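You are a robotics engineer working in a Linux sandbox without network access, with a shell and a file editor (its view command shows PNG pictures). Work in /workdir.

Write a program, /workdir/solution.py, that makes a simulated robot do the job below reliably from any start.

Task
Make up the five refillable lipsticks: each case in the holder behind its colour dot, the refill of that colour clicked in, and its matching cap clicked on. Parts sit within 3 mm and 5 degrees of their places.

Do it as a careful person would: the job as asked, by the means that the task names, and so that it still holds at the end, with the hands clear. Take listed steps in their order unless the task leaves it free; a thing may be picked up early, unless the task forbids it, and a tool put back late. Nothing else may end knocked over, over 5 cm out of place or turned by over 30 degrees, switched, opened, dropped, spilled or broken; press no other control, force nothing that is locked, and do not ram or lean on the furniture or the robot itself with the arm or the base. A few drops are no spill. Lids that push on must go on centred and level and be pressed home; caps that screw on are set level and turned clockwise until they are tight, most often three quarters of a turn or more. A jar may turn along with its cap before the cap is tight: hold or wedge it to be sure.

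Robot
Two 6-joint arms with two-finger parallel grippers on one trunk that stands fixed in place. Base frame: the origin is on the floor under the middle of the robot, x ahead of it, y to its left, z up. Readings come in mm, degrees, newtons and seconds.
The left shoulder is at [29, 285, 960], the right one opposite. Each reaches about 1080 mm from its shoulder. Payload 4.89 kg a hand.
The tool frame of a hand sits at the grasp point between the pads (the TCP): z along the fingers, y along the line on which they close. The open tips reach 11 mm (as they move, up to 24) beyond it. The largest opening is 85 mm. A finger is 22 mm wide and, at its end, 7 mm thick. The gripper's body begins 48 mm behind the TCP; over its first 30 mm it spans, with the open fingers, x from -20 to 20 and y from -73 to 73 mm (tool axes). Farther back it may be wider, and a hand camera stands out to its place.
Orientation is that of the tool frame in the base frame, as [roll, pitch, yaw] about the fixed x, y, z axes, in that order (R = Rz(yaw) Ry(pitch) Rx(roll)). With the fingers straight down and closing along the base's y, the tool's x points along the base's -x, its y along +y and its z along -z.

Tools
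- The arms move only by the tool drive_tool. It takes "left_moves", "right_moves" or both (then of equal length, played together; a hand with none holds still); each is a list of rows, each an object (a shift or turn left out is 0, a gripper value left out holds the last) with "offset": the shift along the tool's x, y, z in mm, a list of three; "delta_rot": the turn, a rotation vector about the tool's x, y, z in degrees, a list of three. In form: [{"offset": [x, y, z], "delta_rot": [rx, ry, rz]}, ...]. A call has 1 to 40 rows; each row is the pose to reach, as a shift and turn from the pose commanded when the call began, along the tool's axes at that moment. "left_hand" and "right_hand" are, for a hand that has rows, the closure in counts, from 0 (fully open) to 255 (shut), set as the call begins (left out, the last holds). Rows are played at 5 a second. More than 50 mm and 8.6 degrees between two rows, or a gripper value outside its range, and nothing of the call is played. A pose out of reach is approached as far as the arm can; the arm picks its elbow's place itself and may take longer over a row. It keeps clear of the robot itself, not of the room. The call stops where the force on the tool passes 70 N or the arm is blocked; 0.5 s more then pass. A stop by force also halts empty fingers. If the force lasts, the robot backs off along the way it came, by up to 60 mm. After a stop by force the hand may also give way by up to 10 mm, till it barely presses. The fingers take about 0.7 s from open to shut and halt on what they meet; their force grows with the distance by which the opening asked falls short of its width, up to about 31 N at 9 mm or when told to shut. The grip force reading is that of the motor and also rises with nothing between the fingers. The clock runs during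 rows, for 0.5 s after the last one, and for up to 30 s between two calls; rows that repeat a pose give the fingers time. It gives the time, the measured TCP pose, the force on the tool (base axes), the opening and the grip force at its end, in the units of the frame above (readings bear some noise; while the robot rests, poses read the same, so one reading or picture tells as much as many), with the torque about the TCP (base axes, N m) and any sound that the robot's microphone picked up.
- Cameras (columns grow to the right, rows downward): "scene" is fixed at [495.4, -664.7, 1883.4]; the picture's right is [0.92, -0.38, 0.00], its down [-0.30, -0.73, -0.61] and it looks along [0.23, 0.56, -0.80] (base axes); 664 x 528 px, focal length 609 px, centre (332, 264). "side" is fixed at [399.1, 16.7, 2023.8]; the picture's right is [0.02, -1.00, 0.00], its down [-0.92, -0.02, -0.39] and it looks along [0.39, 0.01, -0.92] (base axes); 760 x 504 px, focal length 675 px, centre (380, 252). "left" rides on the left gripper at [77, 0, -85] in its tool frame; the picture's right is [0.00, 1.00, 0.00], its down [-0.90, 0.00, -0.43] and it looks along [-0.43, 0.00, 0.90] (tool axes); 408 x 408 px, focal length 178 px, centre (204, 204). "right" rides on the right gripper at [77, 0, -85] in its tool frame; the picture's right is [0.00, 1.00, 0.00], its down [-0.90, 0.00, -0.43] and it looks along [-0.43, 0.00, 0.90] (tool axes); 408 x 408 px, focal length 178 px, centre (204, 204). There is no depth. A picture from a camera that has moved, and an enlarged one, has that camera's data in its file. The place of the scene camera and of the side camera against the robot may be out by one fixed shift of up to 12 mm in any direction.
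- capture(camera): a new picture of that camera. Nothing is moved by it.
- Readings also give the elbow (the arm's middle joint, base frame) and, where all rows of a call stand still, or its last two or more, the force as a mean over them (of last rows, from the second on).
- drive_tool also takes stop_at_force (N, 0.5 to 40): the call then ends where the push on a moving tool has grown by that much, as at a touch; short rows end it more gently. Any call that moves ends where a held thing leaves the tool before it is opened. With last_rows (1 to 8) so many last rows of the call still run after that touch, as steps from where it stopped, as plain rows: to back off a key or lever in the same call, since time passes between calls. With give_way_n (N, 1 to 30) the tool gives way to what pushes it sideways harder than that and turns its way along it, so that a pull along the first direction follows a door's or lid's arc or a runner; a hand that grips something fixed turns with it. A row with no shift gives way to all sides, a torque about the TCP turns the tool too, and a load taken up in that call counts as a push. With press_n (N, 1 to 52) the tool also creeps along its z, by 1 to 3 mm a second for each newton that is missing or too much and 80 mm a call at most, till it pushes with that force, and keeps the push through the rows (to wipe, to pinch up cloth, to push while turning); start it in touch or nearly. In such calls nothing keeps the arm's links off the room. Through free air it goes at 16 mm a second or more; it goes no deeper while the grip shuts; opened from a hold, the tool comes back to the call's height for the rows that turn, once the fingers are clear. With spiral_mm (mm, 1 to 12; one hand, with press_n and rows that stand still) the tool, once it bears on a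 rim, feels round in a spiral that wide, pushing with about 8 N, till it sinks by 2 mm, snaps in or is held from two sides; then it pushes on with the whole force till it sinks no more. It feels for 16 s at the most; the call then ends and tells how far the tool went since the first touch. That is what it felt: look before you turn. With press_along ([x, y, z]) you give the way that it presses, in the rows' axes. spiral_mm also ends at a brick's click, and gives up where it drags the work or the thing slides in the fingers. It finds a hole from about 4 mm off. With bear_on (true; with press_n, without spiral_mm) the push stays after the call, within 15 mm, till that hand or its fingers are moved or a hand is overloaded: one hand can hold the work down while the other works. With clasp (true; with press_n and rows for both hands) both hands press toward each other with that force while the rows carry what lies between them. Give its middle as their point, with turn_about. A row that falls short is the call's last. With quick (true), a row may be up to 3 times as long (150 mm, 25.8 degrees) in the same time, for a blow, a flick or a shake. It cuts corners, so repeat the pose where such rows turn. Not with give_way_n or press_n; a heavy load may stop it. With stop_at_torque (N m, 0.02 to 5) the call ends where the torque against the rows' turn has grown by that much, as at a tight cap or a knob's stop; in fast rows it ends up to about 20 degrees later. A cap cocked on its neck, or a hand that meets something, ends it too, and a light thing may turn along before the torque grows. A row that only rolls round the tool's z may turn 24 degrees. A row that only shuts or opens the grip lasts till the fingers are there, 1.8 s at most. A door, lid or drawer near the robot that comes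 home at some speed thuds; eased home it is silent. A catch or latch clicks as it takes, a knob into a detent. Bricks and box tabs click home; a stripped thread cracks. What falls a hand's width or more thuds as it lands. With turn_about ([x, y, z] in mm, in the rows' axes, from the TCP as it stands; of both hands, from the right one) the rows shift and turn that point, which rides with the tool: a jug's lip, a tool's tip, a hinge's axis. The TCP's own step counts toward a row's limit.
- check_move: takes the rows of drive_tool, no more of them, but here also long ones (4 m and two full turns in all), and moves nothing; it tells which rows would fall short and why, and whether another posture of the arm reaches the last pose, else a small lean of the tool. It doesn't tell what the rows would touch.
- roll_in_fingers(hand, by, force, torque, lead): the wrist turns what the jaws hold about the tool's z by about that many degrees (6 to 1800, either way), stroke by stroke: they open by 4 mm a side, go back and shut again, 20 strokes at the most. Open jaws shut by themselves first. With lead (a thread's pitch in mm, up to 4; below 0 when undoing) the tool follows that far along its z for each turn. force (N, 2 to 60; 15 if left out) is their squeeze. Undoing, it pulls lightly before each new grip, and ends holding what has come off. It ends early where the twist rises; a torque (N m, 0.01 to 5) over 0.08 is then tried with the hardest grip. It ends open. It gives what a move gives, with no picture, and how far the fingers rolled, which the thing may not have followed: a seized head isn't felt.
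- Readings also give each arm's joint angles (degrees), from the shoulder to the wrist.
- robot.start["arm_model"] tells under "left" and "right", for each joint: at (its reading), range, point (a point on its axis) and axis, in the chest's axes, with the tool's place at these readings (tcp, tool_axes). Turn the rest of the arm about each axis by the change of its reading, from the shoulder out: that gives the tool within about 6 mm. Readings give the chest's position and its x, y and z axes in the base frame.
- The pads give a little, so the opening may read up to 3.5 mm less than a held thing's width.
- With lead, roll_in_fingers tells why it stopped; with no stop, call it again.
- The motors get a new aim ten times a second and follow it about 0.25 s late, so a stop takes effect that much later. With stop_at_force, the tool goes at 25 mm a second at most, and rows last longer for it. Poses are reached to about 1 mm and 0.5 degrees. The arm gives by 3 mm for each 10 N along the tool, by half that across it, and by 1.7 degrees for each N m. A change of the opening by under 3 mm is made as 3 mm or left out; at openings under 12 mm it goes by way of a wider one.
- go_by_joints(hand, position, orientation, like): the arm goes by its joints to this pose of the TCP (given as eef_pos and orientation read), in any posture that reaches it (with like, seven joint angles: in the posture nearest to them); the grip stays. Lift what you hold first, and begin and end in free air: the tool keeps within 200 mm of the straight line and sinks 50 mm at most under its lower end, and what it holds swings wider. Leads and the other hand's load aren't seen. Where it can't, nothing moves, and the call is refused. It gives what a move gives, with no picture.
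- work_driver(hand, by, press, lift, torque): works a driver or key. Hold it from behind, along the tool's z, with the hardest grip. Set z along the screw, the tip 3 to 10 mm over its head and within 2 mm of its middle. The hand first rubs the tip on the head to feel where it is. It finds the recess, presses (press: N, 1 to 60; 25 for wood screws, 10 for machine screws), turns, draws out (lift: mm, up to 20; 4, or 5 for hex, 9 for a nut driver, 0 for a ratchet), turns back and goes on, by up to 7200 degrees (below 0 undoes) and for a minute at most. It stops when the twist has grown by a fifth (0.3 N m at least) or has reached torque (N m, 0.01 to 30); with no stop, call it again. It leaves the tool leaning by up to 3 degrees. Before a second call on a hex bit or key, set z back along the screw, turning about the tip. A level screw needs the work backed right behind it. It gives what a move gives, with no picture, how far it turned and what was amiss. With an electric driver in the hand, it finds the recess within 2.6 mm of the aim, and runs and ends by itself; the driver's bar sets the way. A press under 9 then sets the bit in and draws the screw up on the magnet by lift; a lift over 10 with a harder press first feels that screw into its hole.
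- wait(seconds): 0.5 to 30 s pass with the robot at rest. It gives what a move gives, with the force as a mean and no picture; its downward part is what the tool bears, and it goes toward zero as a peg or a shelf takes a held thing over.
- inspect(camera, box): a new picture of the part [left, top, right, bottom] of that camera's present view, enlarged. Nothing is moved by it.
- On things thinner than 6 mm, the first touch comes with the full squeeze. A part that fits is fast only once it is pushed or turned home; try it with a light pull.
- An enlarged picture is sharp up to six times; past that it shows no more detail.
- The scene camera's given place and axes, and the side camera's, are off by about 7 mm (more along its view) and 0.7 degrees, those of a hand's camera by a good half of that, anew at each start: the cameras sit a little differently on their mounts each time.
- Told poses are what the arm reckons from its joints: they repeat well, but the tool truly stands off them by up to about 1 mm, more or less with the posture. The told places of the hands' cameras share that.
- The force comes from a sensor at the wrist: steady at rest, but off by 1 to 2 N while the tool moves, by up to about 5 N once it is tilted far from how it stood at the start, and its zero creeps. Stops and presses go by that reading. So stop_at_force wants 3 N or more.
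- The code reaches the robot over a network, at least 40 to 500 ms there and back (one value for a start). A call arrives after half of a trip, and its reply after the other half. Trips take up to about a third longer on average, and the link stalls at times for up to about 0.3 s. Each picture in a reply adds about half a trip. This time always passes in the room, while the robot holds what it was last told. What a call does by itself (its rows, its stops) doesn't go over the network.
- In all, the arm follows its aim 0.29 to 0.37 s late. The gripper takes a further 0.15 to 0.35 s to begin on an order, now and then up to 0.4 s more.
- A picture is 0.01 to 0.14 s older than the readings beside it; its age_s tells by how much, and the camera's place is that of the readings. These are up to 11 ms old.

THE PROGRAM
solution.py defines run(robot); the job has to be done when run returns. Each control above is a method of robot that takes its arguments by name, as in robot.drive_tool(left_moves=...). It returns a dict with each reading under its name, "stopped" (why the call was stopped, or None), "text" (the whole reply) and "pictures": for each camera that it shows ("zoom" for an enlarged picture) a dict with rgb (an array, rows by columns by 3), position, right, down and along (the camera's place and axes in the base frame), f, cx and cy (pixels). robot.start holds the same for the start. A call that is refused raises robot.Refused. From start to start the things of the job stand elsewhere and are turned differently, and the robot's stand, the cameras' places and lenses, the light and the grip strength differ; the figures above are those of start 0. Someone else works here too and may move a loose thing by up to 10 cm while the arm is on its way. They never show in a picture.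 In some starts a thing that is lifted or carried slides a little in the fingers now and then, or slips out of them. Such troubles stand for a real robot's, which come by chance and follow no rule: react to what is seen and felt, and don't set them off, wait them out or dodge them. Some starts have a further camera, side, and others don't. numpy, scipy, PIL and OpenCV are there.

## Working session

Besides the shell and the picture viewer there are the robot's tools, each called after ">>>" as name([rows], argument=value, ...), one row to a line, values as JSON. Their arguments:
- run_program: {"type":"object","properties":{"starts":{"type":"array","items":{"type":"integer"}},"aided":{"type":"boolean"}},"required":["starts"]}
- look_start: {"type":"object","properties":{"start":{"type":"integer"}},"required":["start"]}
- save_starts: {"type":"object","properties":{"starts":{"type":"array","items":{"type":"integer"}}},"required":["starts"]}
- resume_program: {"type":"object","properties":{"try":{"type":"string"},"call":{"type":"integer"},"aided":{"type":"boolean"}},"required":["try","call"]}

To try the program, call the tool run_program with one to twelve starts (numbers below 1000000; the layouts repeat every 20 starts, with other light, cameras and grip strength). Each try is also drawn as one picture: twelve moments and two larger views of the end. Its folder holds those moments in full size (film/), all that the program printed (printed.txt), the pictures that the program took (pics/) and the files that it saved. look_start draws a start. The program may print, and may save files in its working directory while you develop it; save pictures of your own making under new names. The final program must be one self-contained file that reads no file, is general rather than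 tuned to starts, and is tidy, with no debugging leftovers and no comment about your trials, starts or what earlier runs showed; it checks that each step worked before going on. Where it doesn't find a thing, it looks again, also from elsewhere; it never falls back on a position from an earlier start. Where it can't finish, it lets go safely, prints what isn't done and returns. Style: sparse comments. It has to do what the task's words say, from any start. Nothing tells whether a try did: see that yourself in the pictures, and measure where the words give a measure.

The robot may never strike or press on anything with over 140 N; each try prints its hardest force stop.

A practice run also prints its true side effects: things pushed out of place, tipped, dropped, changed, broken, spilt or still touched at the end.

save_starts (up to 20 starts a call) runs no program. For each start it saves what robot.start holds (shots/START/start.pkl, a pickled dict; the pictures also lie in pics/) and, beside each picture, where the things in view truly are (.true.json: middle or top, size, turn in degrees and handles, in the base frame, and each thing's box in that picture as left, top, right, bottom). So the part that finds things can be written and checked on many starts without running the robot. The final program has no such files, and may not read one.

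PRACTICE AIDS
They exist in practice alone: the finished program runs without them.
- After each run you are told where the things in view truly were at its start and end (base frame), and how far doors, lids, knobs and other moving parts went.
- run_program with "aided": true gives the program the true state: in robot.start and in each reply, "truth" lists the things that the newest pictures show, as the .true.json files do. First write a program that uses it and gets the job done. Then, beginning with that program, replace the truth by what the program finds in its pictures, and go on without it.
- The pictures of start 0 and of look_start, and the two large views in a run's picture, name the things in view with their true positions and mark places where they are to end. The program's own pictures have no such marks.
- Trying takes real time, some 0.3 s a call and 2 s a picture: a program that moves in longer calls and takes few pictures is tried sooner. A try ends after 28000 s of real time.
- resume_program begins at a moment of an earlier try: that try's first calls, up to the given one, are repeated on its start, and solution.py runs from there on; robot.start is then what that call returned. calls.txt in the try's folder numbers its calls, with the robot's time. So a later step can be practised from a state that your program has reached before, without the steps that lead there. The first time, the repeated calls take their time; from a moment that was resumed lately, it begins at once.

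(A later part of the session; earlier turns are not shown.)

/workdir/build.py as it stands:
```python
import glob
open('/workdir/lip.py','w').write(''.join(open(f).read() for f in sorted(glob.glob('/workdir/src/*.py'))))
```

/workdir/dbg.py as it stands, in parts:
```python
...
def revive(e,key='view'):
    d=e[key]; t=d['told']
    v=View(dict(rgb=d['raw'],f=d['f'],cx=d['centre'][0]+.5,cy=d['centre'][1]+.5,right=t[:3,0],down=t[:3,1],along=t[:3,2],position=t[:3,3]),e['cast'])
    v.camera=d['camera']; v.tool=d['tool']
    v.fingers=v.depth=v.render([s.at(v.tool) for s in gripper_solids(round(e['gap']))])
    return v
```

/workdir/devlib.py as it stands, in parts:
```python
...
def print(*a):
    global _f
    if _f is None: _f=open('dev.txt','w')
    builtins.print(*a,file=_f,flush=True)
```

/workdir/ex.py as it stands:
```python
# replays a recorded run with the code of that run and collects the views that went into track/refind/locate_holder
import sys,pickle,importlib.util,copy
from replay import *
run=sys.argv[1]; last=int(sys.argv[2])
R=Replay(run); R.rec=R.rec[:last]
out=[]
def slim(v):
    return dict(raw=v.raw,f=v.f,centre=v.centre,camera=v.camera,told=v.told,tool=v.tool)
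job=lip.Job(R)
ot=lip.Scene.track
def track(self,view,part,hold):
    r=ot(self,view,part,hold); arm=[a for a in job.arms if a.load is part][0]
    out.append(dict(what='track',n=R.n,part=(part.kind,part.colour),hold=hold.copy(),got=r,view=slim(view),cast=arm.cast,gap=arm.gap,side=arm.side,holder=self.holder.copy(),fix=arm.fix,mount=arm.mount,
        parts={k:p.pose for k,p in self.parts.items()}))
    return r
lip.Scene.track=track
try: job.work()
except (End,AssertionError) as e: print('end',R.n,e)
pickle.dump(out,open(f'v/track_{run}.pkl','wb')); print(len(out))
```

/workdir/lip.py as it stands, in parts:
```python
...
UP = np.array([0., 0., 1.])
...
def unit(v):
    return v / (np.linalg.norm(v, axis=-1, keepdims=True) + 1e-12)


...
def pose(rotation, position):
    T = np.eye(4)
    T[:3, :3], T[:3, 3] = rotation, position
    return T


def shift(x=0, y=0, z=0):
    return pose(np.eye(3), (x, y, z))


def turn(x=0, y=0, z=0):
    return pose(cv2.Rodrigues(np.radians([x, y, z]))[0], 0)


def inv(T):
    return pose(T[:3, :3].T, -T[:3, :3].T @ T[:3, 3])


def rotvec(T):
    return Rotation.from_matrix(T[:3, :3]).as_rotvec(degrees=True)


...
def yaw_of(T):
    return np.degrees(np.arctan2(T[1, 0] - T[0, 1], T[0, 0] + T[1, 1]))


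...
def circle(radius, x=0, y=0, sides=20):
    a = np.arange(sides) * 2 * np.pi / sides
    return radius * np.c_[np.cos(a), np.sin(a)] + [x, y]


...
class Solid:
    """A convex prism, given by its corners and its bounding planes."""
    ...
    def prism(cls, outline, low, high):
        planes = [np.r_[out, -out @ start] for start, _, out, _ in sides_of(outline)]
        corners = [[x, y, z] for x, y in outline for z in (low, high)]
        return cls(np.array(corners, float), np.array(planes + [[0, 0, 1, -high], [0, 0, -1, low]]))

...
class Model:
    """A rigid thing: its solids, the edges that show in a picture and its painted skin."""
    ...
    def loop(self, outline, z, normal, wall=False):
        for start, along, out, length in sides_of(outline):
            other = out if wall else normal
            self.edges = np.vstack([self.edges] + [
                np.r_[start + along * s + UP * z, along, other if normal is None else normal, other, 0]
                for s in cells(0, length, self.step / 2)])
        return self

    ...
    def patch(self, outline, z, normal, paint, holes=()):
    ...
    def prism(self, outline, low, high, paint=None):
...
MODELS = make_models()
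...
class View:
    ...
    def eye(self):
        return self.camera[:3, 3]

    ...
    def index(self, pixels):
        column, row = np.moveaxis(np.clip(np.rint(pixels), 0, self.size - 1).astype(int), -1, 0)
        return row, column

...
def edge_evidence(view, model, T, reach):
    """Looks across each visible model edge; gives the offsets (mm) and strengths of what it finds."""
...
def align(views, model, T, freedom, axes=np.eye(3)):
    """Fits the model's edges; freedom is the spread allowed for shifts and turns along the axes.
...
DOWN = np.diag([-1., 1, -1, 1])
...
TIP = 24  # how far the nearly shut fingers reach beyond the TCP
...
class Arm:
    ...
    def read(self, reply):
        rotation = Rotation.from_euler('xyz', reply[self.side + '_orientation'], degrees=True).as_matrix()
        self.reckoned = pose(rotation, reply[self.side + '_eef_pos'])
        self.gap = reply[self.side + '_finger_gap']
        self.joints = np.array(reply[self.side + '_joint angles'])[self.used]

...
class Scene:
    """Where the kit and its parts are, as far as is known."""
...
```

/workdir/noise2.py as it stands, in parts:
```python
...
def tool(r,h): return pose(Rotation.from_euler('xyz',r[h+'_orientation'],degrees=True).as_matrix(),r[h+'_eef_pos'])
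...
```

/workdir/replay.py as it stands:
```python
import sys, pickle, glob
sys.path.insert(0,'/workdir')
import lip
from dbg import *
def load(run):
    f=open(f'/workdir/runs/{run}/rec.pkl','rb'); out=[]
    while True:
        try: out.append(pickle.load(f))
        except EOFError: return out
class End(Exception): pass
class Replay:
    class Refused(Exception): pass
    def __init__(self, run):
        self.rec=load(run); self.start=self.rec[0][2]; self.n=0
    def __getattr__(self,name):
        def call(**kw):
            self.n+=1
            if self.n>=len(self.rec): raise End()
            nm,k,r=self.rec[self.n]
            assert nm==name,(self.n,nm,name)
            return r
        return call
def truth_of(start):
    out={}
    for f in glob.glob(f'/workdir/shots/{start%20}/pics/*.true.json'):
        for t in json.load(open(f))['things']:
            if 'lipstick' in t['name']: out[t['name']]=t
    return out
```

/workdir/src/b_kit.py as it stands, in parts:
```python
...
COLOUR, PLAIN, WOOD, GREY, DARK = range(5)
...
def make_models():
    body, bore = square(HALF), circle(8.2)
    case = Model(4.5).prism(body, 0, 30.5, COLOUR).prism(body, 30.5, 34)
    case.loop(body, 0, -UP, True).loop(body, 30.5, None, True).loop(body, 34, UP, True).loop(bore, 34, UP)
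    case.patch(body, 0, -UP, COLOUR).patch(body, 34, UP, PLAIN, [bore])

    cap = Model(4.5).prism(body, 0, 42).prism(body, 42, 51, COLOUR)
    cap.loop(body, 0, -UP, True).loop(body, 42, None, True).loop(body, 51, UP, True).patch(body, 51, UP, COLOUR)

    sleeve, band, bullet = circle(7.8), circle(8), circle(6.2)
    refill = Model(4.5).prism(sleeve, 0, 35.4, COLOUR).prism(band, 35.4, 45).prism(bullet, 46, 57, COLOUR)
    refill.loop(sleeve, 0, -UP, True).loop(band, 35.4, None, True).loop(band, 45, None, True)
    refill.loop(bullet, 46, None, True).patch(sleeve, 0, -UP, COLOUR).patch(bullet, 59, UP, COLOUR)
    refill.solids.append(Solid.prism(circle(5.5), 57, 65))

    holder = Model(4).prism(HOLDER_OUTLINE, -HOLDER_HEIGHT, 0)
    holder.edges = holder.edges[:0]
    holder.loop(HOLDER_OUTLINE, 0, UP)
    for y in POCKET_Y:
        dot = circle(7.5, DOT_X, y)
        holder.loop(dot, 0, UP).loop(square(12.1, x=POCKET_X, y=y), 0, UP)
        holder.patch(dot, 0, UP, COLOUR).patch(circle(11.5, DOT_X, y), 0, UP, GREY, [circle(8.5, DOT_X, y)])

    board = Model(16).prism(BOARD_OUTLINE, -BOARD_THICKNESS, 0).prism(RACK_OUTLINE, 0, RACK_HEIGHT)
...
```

View /workdir/v/a.png

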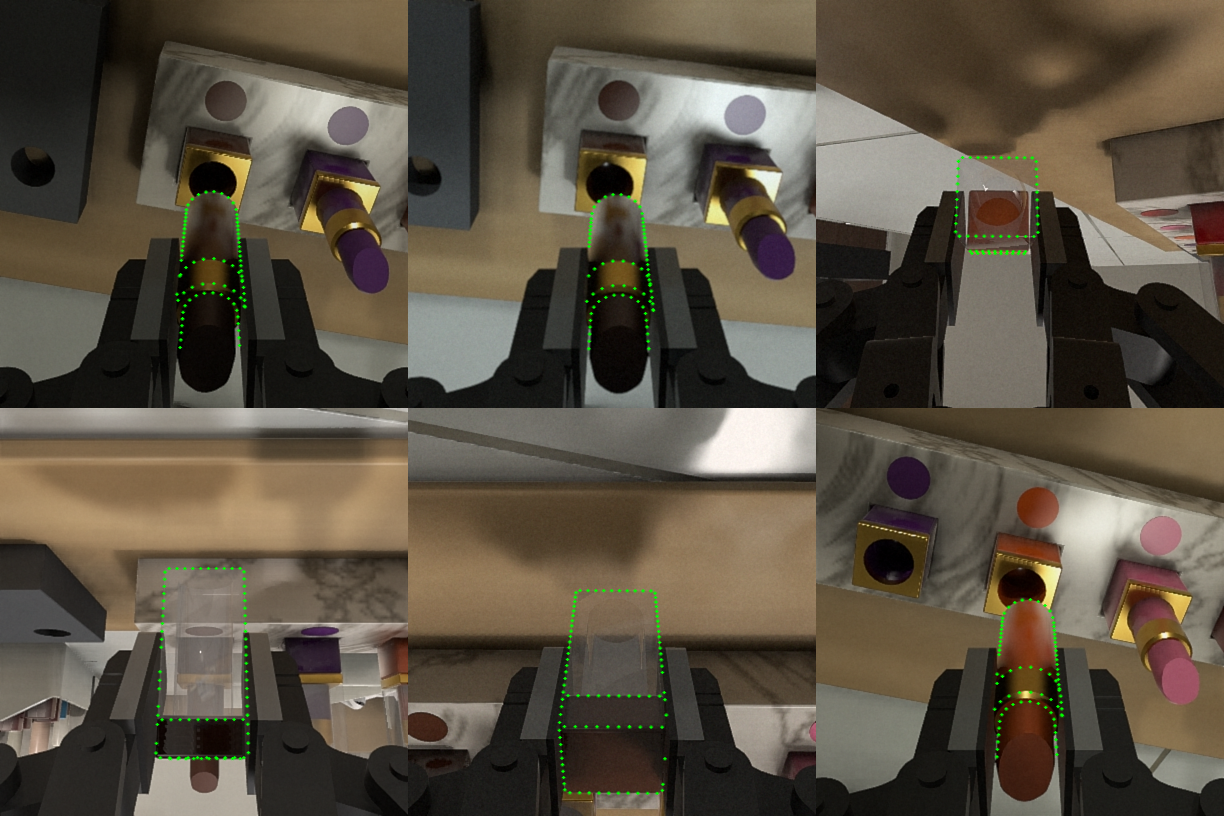

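```bash
cd /workdir && cat > t6.py <<'EOF'
from dbg import *
import sys
HELD=(.3,.7,3,.4,4,.4)
def fits_of(view,model,hold):
    pad, axes = shift(z=TIP - 8), turn(z=yaw_of(view.tool @ DOWN))[:3, :3]
    fits=[]
    for sag, swing in product((0, -3, 3, 6, 9, 12, 15), (0, -8, 8, -16, 16)):
        guess = shift(z=-sag) @ view.tool @ pad @ turn(y=swing) @ inv(pad) @ hold
        T, support = align([view], model, guess, HELD, axes)
        fits.append(((support - .35).sum(), T))
    return fits
for run in sys.argv[1:]:
    E=pickle.load(open(f'v/track_013_start{run}.pkl','rb')); last=None
    for e in E:
        if last is not None and np.allclose(e['hold'],last,atol=1e-6): last=e['got']; continue
        last=e['got']
        v=revive(e); kind=e['part'][0]; T0=v.tool@e['hold']; axes=turn(z=yaw_of(v.tool@DOWN))[:3,:3]
        d=lambda T:np.r_[(axes.T@(T-T0)[:3,3])[[0,2]],(axes.T@rotvec(T@inv(T0)))[1]]
        t=time.time(); F=fits_of(v,MODELS[kind],e['hold']); t=time.time()-t
        far=[f for f in F if np.abs(d(f[1])/[1.5,1.6,2.7]).max()>1]
        b=max(F,key=lambda f:f[0]); bf=max(far,key=lambda f:f[0])
        print(run,e['n'],kind[:3],'m0 %3.0f'%F[0][0],d(F[0][1]).round(1),'best %3.0f'%b[0],d(b[1]).round(1),'far %3.0f'%bf[0],d(bf[1]).round(1)) if bf[0]>.6*F[0][0] or F[0][0]<15 else None
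print(t)
EOF
python3 t6.py 17 1 0 10
```

```text
17 54 cas m0  40 [ 0.5 -0.8 -0.6] best  43 [ 0.8 -1.4 -0.5] far  25 [-4.2 -3.5  9.2]
17 68 cas m0  41 [ 0.1 -1.1  0. ] best  41 [ 0.1 -1.2  0. ] far  41 [ 0.4 -1.7  0.1]
17 82 cas m0  39 [ 0.4 -1.  -0.4] best  43 [ 0.8 -1.6 -0.3] far  43 [ 0.8 -1.6 -0.3]
17 97 cas m0  34 [ 0.6 -0.4 -0.6] best  37 [ 0.9 -0.9 -0.5] far  31 [ 1.6 -0.6 -1.9]
17 111 cas m0  26 [ 0.8 -0.2 -1. ] best  30 [ 1.2 -0.6 -1.1] far  16 [ 3.   1.4 -6. ]
17 127 ref m0  24 [ 1.1  0.5 -1.4] best  24 [ 1.1  0.5 -1.4] far  16 [ 4.4  1.7 -7. ]
17 144 ref m0  21 [ 0.7 -0.1 -0.9] best  21 [ 0.7 -0.1 -0.9] far  18 [ 3.1  0.8 -4.9]
17 175 ref m0  12 [ 0.8 -0.  -1. ] best  13 [ 5.   1.4 -7.4] far  13 [ 5.   1.4 -7.4]
17 190 ref m0  15 [ 0.8  0.2 -0.9] best  16 [ 0.8  0.2 -0.9] far  13 [ 2.4 -1.7 -3.9]
17 234 cap m0  24 [ 0.2 -0.4 -0.1] best  24 [ 0.2 -0.4 -0.1] far  15 [-3.9 -3.2  7. ]
17 274 cap m0  14 [ 1.4 -0.2 -2.5] best  14 [ 1.4 -0.2 -2.5] far   8 [ 1.8 -0.4 -4. ]
1 92 cas m0  42 [ 0.3 -0.3 -0.6] best  42 [ 0.4 -0.4 -0.5] far  34 [ 2.1  0.2 -3.5]
1 177 cas m0  32 [ 0.5 -0.1 -0.4] best  37 [ 0.9 -0.7 -0.3] far  31 [ 2.7  1.2 -4.7]
1 205 cas m0  29 [ 0.8  0.  -0.6] best  36 [ 1.2 -0.4 -0.6] far  23 [ 2.3  1.6 -4.2]
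1 221 ref m0  11 [-0.2  0.2  0.1] best  11 [-0.3  0.4  0.1] far  10 [ 3.5  1.2 -5.5]
1 236 ref m0  10 [-0.4  0.6  0.3] best  12 [-0.4  0.7  0.3] far  12 [ 2.7  1.6 -4.3]
1 272 ref m0  15 [-0.  -0.2  0.2] best  15 [-0.  -0.2  0.2] far  12 [ 3.5  0.9 -5.2]
1 287 ref m0  18 [-0.2  0.7  0.2] best  18 [-0.2  0.7  0.1] far  13 [  6.8   4.2 -10.5]
1 327 ref m0  12 [-0.1  0.2  0.1] best  12 [-0.1  0.2  0.1] far   4 [ 3.6  1.5 -5.5]
1 343 ref m0  11 [-0.4  0.   0.3] best  15 [  8.9   1.3 -13.5] far  15 [  8.9   1.3 -13.5]
1 357 ref m0   8 [-0.2  0.4  0.1] best  12 [  8.6   4.8 -13. ] far  12 [  8.6   4.8 -13. ]
1 392 ref m0   7 [-0.1  0.1  0.1] best  10 [ 5.   0.9 -7.3] far  10 [ 5.   0.9 -7.3]
0 55 cas m0  43 [ 0.5 -0.2 -0.5] best  46 [ 0.8 -0.7 -0.5] far  27 [ 1.8  0.2 -2.8]
0 83 cas m0  33 [ 0.8  0.  -0.6] best  40 [ 1.2 -0.5 -0.5] far  21 [ 2.9 -3.  -5.4]
0 155 ref m0  11 [ 0.2 -0.1 -0.3] best  12 [ 0.2 -0.1 -0.3] far  12 [ 3.5  0.8 -5.3]
0 170 ref m0   8 [ 0.1  0.  -0.2] best  13 [ 3.6  1.2 -5.6] far  13 [ 3.6  1.2 -5.6]
0 206 ref m0  20 [-0.1  0.6  0.1] best  20 [-0.1  0.6  0.1] far  18 [ 2.7  1.8 -4.5]
0 344 ref m0   8 [-0.1 -0.3  0. ] best  13 [  8.7   4.1 -13.1] far  13 [  8.7   4.1 -13.1]
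0 359 ref m0   8 [ 0.   0.1 -0.1] best  13 [  8.9   1.5 -13.3] far  13 [  8.9   1.5 -13.3]
0 378 ref m0  19 [-0.1 -0.2  0.1] best  19 [-0.1 -0.1  0.1] far  15 [  8.4   4.3 -12.7]
10 71 cas m0  41 [ 0.4 -0.2 -0.3] best  44 [ 0.8 -0.7 -0.3] far  26 [ 1.9  0.4 -2.9]
10 102 cas m0  28 [ 0.6  0.3 -0.3] best  36 [ 1.5 -0.2 -1.1] far  36 [ 1.5 -0.2 -1.1]
10 116 cas m0  30 [-0.   0.5  0.4] best  32 [ 1.8  0.1 -1.5] far  32 [ 1.8  0.1 -1.5]
10 131 ref m0  13 [ 0.6  0.8 -0.7] best  13 [ 0.6  0.8 -0.7] far   5 [  8.7   4.8 -13.2]
10 146 ref m0   7 [ 0.3  1.1 -0.6] best  11 [ 3.6  2.3 -5.5] far  11 [ 3.6  2.3 -5.5]
10 181 ref m0   7 [ 0.1  0.4 -0.2] best  12 [ 3.   1.4 -4.6] far  12 [ 3.   1.4 -4.6]
10 200 ref m0  14 [-0.   0.7 -0.1] best  14 [-0.1  0.8 -0.1] far  13 [  8.7   4.8 -12.9]
10 215 ref m0  11 [ 0.3  1.  -0.5] best  12 [  9.2   2.3 -13.7] far  12 [  9.2   2.3 -13.7]
10 230 ref m0  10 [ 0.2  0.3 -0.4] best  16 [ 4.   1.4 -6.1] far  16 [ 4.   1.4 -6.1]
10 249 ref m0  12 [-0.1  0.6  0.2] best  13 [-0.2  0.6  0.2] far   9 [-3.8  0.3  5.8]
10 279 cap m0  30 [ 0.9  0.2 -1.1] best  30 [ 0.9  0.1 -1.1] far  21 [ 1.6  0.1 -1.8]
10 347 cap m0  19 [-0.9  0.3  1.7] best  19 [-0.9  0.3  1.7] far  14 [ 0.9 -1.8 -1.4]
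10 377 cap m0   7 [-0.   0.1  0.1] best   9 [  2.  -12.2 -14.7] far   9 [  2.  -12.2 -14.7]
10 389 cap m0  24 [ 1.3  1.4 -1.9] best  24 [ 1.3  1.4 -2. ] far  23 [ 1.7  1.8 -3.8]
0.12080502510070801
```

```bash
cd /workdir && grep -v TRUE runs/013_start0/dev.txt | tail -24 | cut -c1-140; grep -E "found purple cap|found pink refill|found brown refill" runs/013_start0/dev.txt | tail -8; python3 -c "
from replay import *
for s in range(20):
    T=truth_of(s); print(s,[int(t['yaw']) for n,t in T.items() if 'refill' in n],[ (int(t['tilt'])) for n,t in T.items() if 'cap' in n or 'case' in n])
"
```

```text
[523 1066s]      drive_tool STOP stopped in row 27 (left hand): touch t 
[523 1066s] lowered cap 0.78 [ 0.38 -0.64]
[524 1068s]      drive_tool   snap
[524 1068s] pressed 15 snap [ 0.1  0.3 -1.2]
[525 1070s] opened [ 0.2  0.1 -1. ]
[527 1071s] refind orange cap 58.52 [ 2.24 -1.66 -0.73] [ 0.8  -0.73 -0.35]
[527 1071s] PRINT Trouble: no way was found to take the remaining parts
[533 1089s] found brown cap [847.4 208.2 794.7] 0 -1.56 0.81
[533 1089s] found pink cap [847.7 262.3 794.8] 0 -1.46 1.56
[533 1089s] found purple cap [852.2 301.3 780.7] 90 -1.57 2.4
[533 1089s] PRINT Trouble: no way was found to take the remaining parts
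[536 1107s] holder [ 1.87 -1.7  -0.02] 0.1 0.86 390 0.88
[538 1109s] refind red cap 76.89 [ 1.91  1.35 -2.36] [ 0.16 -0.14 -0.42]
[538 1109s] refind pink case 44.98 [-2.41 -1.48  2.77] [-0.49  0.82  1.75]
[538 1109s] refind orange cap 63.16 [ 2.43 -0.46 -3.22] [-0.13 -0.02 -0.28]
[538 1109s] refind purple refill 34.74 [ 2.76 -0.61 -3.09] [-0.21 -0.34 -0.  ]
[538 1109s] refind brown case 46.24 [ 2.08 -0.69 -2.5 ] [-0.13  0.34 -0.87]
[540 1112s] refind red cap 70.08 [ 0.84  1.89 -1.71] [ 0.54 -0.06 -0.77]
[540 1112s] refind pink case 44.2 [-1.29 -1.07  1.57] [0.47 0.78 1.04]
[540 1112s] refind orange cap 71.62 [ 0.61  0.08 -1.22] [ 0.27 -0.35  0.09]
[540 1112s] refind purple refill 32.35 [ 0.3   0.52 -0.24] [ 0.42 -0.45 -0.06]
[540 1112s] refind brown case 53.01 [ 2.23 -0.41 -1.87] [-1.06  0.01 -0.45]
[542 1116s] PRINT Not done: the pink refill is not fitted; the brown refill is not fitted; the pink cap is not fitted; the purple cap is not
[542 1116s] END real 3197.35 cpu 80.1
[421 868s] found brown refill [ 807.5 -151.7  826.7] 0 -0.24 0.53
[439 901s] found pink refill [808.8 -14.8 826.8] 0 -0.07 1.39
[439 901s] found brown refill [ 807.6 -151.9  826.7] 0 -0.18 0.35
[457 934s] found brown refill [ 807.9 -151.6  826.6] 0 -0.21 0.3
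[457 934s] found pink refill [809.1 -14.4 826.9] 0 0.13 1.19
[475 966s] found pink refill [809.  -14.6 829.1] 0 -0.21 1.5
[475 966s] found brown refill [ 808.3 -151.3  826.7] 0 -0.31 0.58
[533 1089s] found purple cap [852.2 301.3 780.7] 90 -1.57 2.4
0 [-90, -90, -90, -90, -90] [0, 0, 0, 0, 0, 0, 0, 0, 90, 0]
1 [-90, -90, -90, -90, -90] [0, 0, 0, 0, 0, 0, 0, 0, 0, 0]
2 [-90, -90, -90, -90, -90] [0, 0, 0, 0, 0, 0, 0, 0, 0, 0]
3 [-90, -90, -90, -90, -90] [0, 0, 0, 0, 0, 0, 0, 0, 90, 0]
4 [-90, -90, -90, -90, -90] [0, 0, 0, 0, 0, 0, 0, 0, 0, 0]
5 [-90, -90, -90, -90, -90] [0, 0, 0, 0, 0, 0, 0, 0, 0, 0]
6 [-90, -90, -90, -90, -90] [0, 0, 0, 0, 0, 0, 0, 0, 90, 0]
7 [-90, -90, -90, -90, -90] [0, 0, 0, 0, 0, 0, 0, 0, 90, 90]
8 [-90, -90, -90, -90, -90] [0, 0, 0, 0, 0, 0, 0, 0, 0, 90]
9 [-90, -90, -90, -90, -90] [0, 0, 0, 0, 0, 0, 90, 0, 90, 0]
10 [-90, -90, -90, -90, -90] [0, 0, 0, 0, 0, 0, 90, 90, 0, 0]
11 [-90, -90, -90, -90, -90] [0, 0, 0, 0, 0, 0, 0, 90, 0, 0]
12 [-90, -90, -90, -90, -90] [0, 0, 0, 0, 0, 0, 0, 90, 0, 0]
13 [-90, -90, -90, -90, -90] [0, 0, 0, 0, 0, 90, 0, 90, 0, 0]
14 [-90, -90, -90, -90, -90] [0, 0, 0, 0, 0, 0, 90, 0, 0, 0]
15 [-90, -90, -90, -90, -90] [0, 0, 0, 0, 0, 90, 0, 90, 90, 0]
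16 [-90, -90, -90, -90, -90] [0, 0, 0, 0, 0, 0, 0, 0, 90, 0]
17 [-90, -90, -90, -90, -90] [0, 0, 0, 0, 0, 0, 0, 0, 0, 90]
18 [-90, -90, -90, -90, -90] [0, 0, 0, 0, 0, 0, 0, 0, 0, 90]
19 [-90, -90, -90, -90, -90] [0, 0, 0, 0, 0, 0, 90, 0, 90, 0]
```

```bash
cd /workdir && cp lip.py v/lip013.py && python3 - <<'EOF'
s=open('ex.py').read()
s=s.replace("lip.Scene.track=track","""lip.Scene.track=track
orf=lip.Scene.refind; out2=[]
def refind(self,view,part,freedom=lip.RESTING):
    p0=part.pose.copy(); r=orf(self,view,part,freedom)
    arm=min(job.arms,key=lambda a:np.linalg.norm((a.tool-view.tool)[:3,3]))
    out2.append(dict(what='seat' if freedom==lip.SEATED else 'pick',n=R.n,part=(part.kind,part.colour),pose=p0,got=r,view=slim(view),cast=arm.cast,gap=arm.gap,side=arm.side,holder=self.holder.copy(),board=self.board,pockets=self.pockets,
        parts={k:(p.pose,p.fitted) for k,p in self.parts.items()}))
    return r
lip.Scene.refind=refind""")
s+="pickle.dump(out2,open(f'v/refind_{run}.pkl','wb')); print(len(out2))\n"
open('ex.py','w').write(s)
EOF
(python3 ex.py 013_start1 1000 & (python3 ex.py 013_start17 1000;  python3 ex.py 013_start0 1000); wait;  python3 ex.py 013_start10 1000) 2>&1 | grep -v Trouble
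```

```text
17
40
19
63
59
92
28
108
```

```bash
cd /workdir && cat > t7.py <<'EOF'
from dbg import *
from scipy.optimize import minimize
def tip_edges(r,zc,k):
    ring=circle(r); P=np.c_[ring,zc+k*ring[:,0]]
    return np.c_[P,unit(np.roll(P,-1,0)-np.roll(P,1,0)),np.tile(unit(np.array([-k,0,1.])),(len(P),1)),unit(np.c_[ring,np.zeros(len(P))]),np.zeros(len(P))]
V=[]
for run in (17,1,0,10):
    for e in pickle.load(open(f'v/refind_013_start{run}.pkl','rb')):
        if e['what']=='pick' and e['part'][0]=='refill' and e['got'] is not None and e['got'][2,3]<780 and e['n']<400:
            T=e['got'].copy(); T[:3,:3]=np.eye(3); V.append((revive(e),T,'pick'))
    last=None
    for e in pickle.load(open(f'v/track_013_start{run}.pkl','rb')):
        if last is not None and e['got'] is not None and np.allclose(e['hold'],last,atol=1e-6): last=e['got']; continue
        last=e['got']
        if e['part'][0]=='refill' and e['n']<400:
            v=revive(e); T=align([v],MODELS['refill'],v.tool@e['hold'],(.05,.8,.05,.05,.05,.05),turn(z=yaw_of(v.tool@DOWN))[:3,:3])[0]; V.append((v,T,'hand'))
pickle.dump(V,open('v/refillviews.pkl','wb'))
print(len(V))
def sup(edges,sel,s=.35):
    m=Model(1); m.edges=edges; tot=[]
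    for v,T,w in V:
        if w in sel and (e:=edge_evidence(v,m,T,1.5)):
            tot.append((e[3]*np.exp(-.5*(e[2]/s)**2)).max(1).mean())
    return np.mean(tot)
for sel in (['pick'],['hand']):
    best=max((sup(tip_edges(6.2,zc,k),sel,.6),zc,k) for zc in np.arange(57,63,1.) for k in np.arange(.3,1.2,.15))
    r=minimize(lambda x:-sup(tip_edges(*x),sel),[6.2,best[1],best[2]],method='Nelder-Mead',options=dict(xatol=.02,fatol=.002,initial_simplex=np.array([6.2,best[1],best[2]])+np.vstack([[0,0,0],np.diag([.3,.5,.1])])))
    print(sel,'tip',r.x,r.fun)
    for name,R,z,nrm in (('foot',7.8,0,-UP),('band lo',8,35.4,None),('band hi',8,45,None),('bullet lo',6.2,46,None)):
        print(name,[(round(z+dz,1),round(sup(Model(4.5).loop(circle(R),z+dz,nrm,True).edges,sel),2)) for dz in (-1.5,-1,-.5,0,.5,1,1.5)]) if not(name=='foot' and sel==['pick']) else 0
    for name,R,a,b in (('sleeve',7.8,0,35),('band',8,35.4,45),('bullet',6.2,46,56)):
        print(name,[(round(R+d,1),round(sup(Model(4.5).prism(circle(R+d),a,b).edges,sel,.25),2)) for d in (-.6,-.4,-.2,0,.2,.4)])
EOF
python3 t7.py 2>&1 | sed 's/np.float64//g'
```

```text
numpy/_core/fromnumeric.py:3860: RuntimeWarning: Mean of empty slice.
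  return _methods._mean(a, axis=axis, dtype=dtype,
numpy/_core/_methods.py:144: RuntimeWarning: invalid value encountered in scalar divide
  ret = ret.dtype.type(ret / rcount)
52
['pick'] tip [ 5.87 58.64  0.5 ] -0.7451391764442081
band lo [(33.9, (0.35)), (34.4, (0.48)), (34.9, (0.69)), (35.4, (0.87)), (35.9, (0.91)), (36.4, (0.76)), (36.9, (0.56))]
band hi [(43.5, (0.58)), (44, (0.77)), (44.5, (0.9)), (45, (0.84)), (45.5, (0.63)), (46, (0.46)), (46.5, (0.41))]
bullet lo [(44.5, (0.77)), (45, (0.76)), (45.5, (0.78)), (46, (0.82)), (46.5, (0.71)), (47, (0.57)), (47.5, (0.45))]
sleeve [(7.2, (0.25)), (7.4, (0.24)), (7.6, (0.32)), (7.8, (0.51)), (8.0, (0.65)), (8.2, (0.52))]
band [(7.4, (0.29)), (7.6, (0.49)), (7.8, (0.73)), (8, (0.71)), (8.2, (0.42)), (8.4, (0.14))]
bullet [(5.6, (0.23)), (5.8, (0.5)), (6.0, (0.84)), (6.2, (0.86)), (6.4, (0.52)), (6.6, (0.34))]
['hand'] tip [ 6.05 59.35  0.52] -0.6016052789834762
foot [(-1.5, (0.32)), (-1, (0.41)), (-0.5, (0.54)), (0, (0.64)), (0.5, (0.67)), (1, (0.6)), (1.5, (0.47))]
band lo [(33.9, (0.3)), (34.4, (0.33)), (34.9, (0.42)), (35.4, (0.61)), (35.9, (0.73)), (36.4, (0.64)), (36.9, (0.47))]
band hi [(43.5, (0.41)), (44, (0.47)), (44.5, (0.6)), (45, (0.67)), (45.5, (0.57)), (46, (0.53)), (46.5, (0.56))]
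bullet lo [(44.5, (0.64)), (45, (0.74)), (45.5, (0.78)), (46, (0.72)), (46.5, (0.62)), (47, (0.49)), (47.5, (0.43))]
sleeve [(7.2, (0.38)), (7.4, (0.4)), (7.6, (0.45)), (7.8, (0.48)), (8.0, (0.49)), (8.2, (0.43))]
band [(7.4, (0.51)), (7.6, (0.34)), (7.8, (0.55)), (8, (0.77)), (8.2, (nan)), (8.4, (nan))]
bullet [(5.6, (0.44)), (5.8, (0.49)), (6.0, (0.52)), (6.2, (0.56)), (6.4, (0.61)), (6.6, (0.6))]
```

```bash
cd /workdir && python3 - <<'EOF'
s=open('src/b_kit.py').read()
a=s.index("    sleeve, band, bullet"); b=s.index("    holder = Model(4)")
s=s[:a]+'''    sleeve, bullet = circle(8), circle(6.1)
    refill = Model(4.5).prism(sleeve, 0, 35.8, COLOUR).prism(sleeve, 35.8, 44.8).prism(bullet, 45.5, 57, COLOUR)
    refill.loop(sleeve, .3, -UP, True).loop(sleeve, 35.8, None, True).loop(sleeve, 44.8, None, True)
    refill.loop(bullet, 45.5, None, True).patch(sleeve, 0, -UP, COLOUR).patch(bullet, 59, UP, COLOUR)
    refill.solids.append(Solid.prism(circle(5.5), 57, 64))
    tip = Model(3).loop(bullet, 0, unit(np.array([-.5, 0, 1])), True).edges
    tip[:, [2, 5]] = .5 * tip[:, [0, 3]] + [59.1, 0]
    refill.edges = np.vstack([refill.edges, tip])

'''+s[b:]
open('src/b_kit.py','w').write(s)
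EOF
python3 build.py; sed -i 's/if bf\[0\]>.6\*F\[0\]\[0\] or F\[0\]\[0\]<15 else None/if kind=="refill" else None/' t6.py; python3 t6.py 17 1 0 10
```

```text
17 127 ref m0  24 [ 1.3  0.4 -1.6] best  25 [ 1.5  0.1 -1. ] far  14 [ 4.5  1.8 -7. ]
17 144 ref m0  23 [ 0.5 -0.1 -0.7] best  23 [ 0.5 -0.1 -0.7] far  14 [ 4.   1.6 -6.1]
17 160 ref m0  22 [ 0.7 -0.1 -0.9] best  23 [ 0.6 -0.1 -0.8] far  14 [ 4.9  2.  -7.4]
17 175 ref m0  20 [ 0.7  0.1 -0.9] best  20 [ 0.7  0.1 -0.9] far  11 [-1.8 -0.9  3.3]
17 190 ref m0  12 [ 0.7  0.2 -0.9] best  13 [ 0.7  0.2 -0.9] far  12 [ 4.6  2.1 -6.8]
1 221 ref m0  22 [-0.2  0.3  0. ] best  22 [-0.1  0.3  0. ] far   8 [  8.    4.8 -12.4]
1 236 ref m0  24 [-0.3  0.6  0.3] best  24 [-0.3  0.6  0.3] far   8 [ 1.8  1.9 -3.3]
1 272 ref m0  26 [ 0.1 -0.2  0.1] best  27 [ 0.1 -0.2  0.1] far  12 [-2.5 -1.4  4.2]
1 287 ref m0  29 [-0.1  0.7  0.1] best  29 [-0.1  0.8  0.1] far  16 [-2.6 -0.4  4.1]
1 327 ref m0  26 [ 0.1  0.1 -0. ] best  27 [ 0.1  0.  -0. ] far  10 [-1.9 -1.2  3.3]
1 343 ref m0  24 [-0.3  0.1  0.3] best  25 [-0.4  0.1  0.3] far  15 [ 4.7  2.3 -7. ]
1 357 ref m0  15 [-0.1  0.6  0. ] best  15 [-0.1  0.5 -0. ] far   6 [  8.5   5.1 -12.8]
1 392 ref m0  14 [ 0.1 -0.  -0. ] best  14 [ 0.1  0.  -0.1] far   6 [  7.8   4.4 -11.6]
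1 426 ref m0  14 [0.1 0.5 0. ] best  14 [0.1 0.4 0.1] far   9 [ 4.1  2.4 -6.2]
1 465 ref m0  15 [ 0.1  0.6 -0. ] best  16 [ 0.1  0.7 -0. ] far   6 [ 5.9  3.4 -8.5]
1 491 ref m0  13 [ 0.3 -0.2 -0.2] best  14 [ 0.3 -0.3 -0.2] far   9 [ 5.2  2.  -7.5]
1 532 ref m0  10 [ 0.5  0.8 -0.5] best  10 [ 0.5  0.8 -0.5] far   9 [ 4.   2.6 -6. ]
1 573 ref m0  12 [ 0.4  0.1 -0.3] best  12 [ 0.4  0.1 -0.3] far   9 [ 3.8  1.7 -5.7]
1 608 ref m0  10 [ 0.4 -0.2 -0.4] best  12 [ 0.4 -0.2 -0.2] far  11 [ 4.4  1.9 -6.4]
0 155 ref m0  22 [ 0.3 -0.2 -0.3] best  23 [ 0.2 -0.1 -0.3] far  14 [  8.6   4.4 -12.9]
0 170 ref m0  16 [ 0.2  0.1 -0.2] best  16 [ 0.2  0.1 -0.2] far  13 [ 3.5  1.9 -5.3]
0 206 ref m0  34 [-0.   0.5  0. ] best  34 [-0.   0.5  0. ] far  17 [  8.2   5.2 -12.6]
0 344 ref m0  21 [-0.1 -0.3  0.1] best  22 [-0.1 -0.2  0.1] far  18 [ 3.6  1.6 -5.4]
0 359 ref m0  14 [ 0.   0.2 -0. ] best  19 [ 3.7  2.  -5.4] far  19 [ 3.7  2.  -5.4]
0 378 ref m0  28 [-0.  -0.1  0. ] best  28 [-0.1 -0.   0. ] far  20 [-1.6 -1.1  2.8]
10 131 ref m0  13 [ 0.4  0.9 -0.5] best  13 [ 0.4  0.9 -0.5] far   9 [  8.6   4.9 -13.1]
10 146 ref m0  18 [ 0.5  1.1 -0.7] best  18 [ 0.5  1.1 -0.7] far  11 [ 3.7  2.6 -5.5]
10 181 ref m0  13 [ 0.1  0.5 -0.3] best  14 [ 0.1  0.6 -0.3] far  12 [  8.8   5.1 -13.2]
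10 200 ref m0  24 [ 0.1  0.6 -0.2] best  24 [ 0.1  0.7 -0.2] far  12 [  9.4   5.3 -14. ]
10 215 ref m0  19 [ 0.5  0.9 -0.7] best  19 [ 0.4  0.9 -0.7] far  15 [ 5.2  3.  -7.5]
10 230 ref m0  20 [ 0.1  0.5 -0.3] best  20 [ 0.1  0.5 -0.3] far   9 [ 4.1  2.4 -6.2]
10 249 ref m0  23 [ 0.1  0.4 -0. ] best  23 [ 0.   0.5 -0. ] far  17 [-1.6 -0.7  2.9]
0.13399362564086914
```

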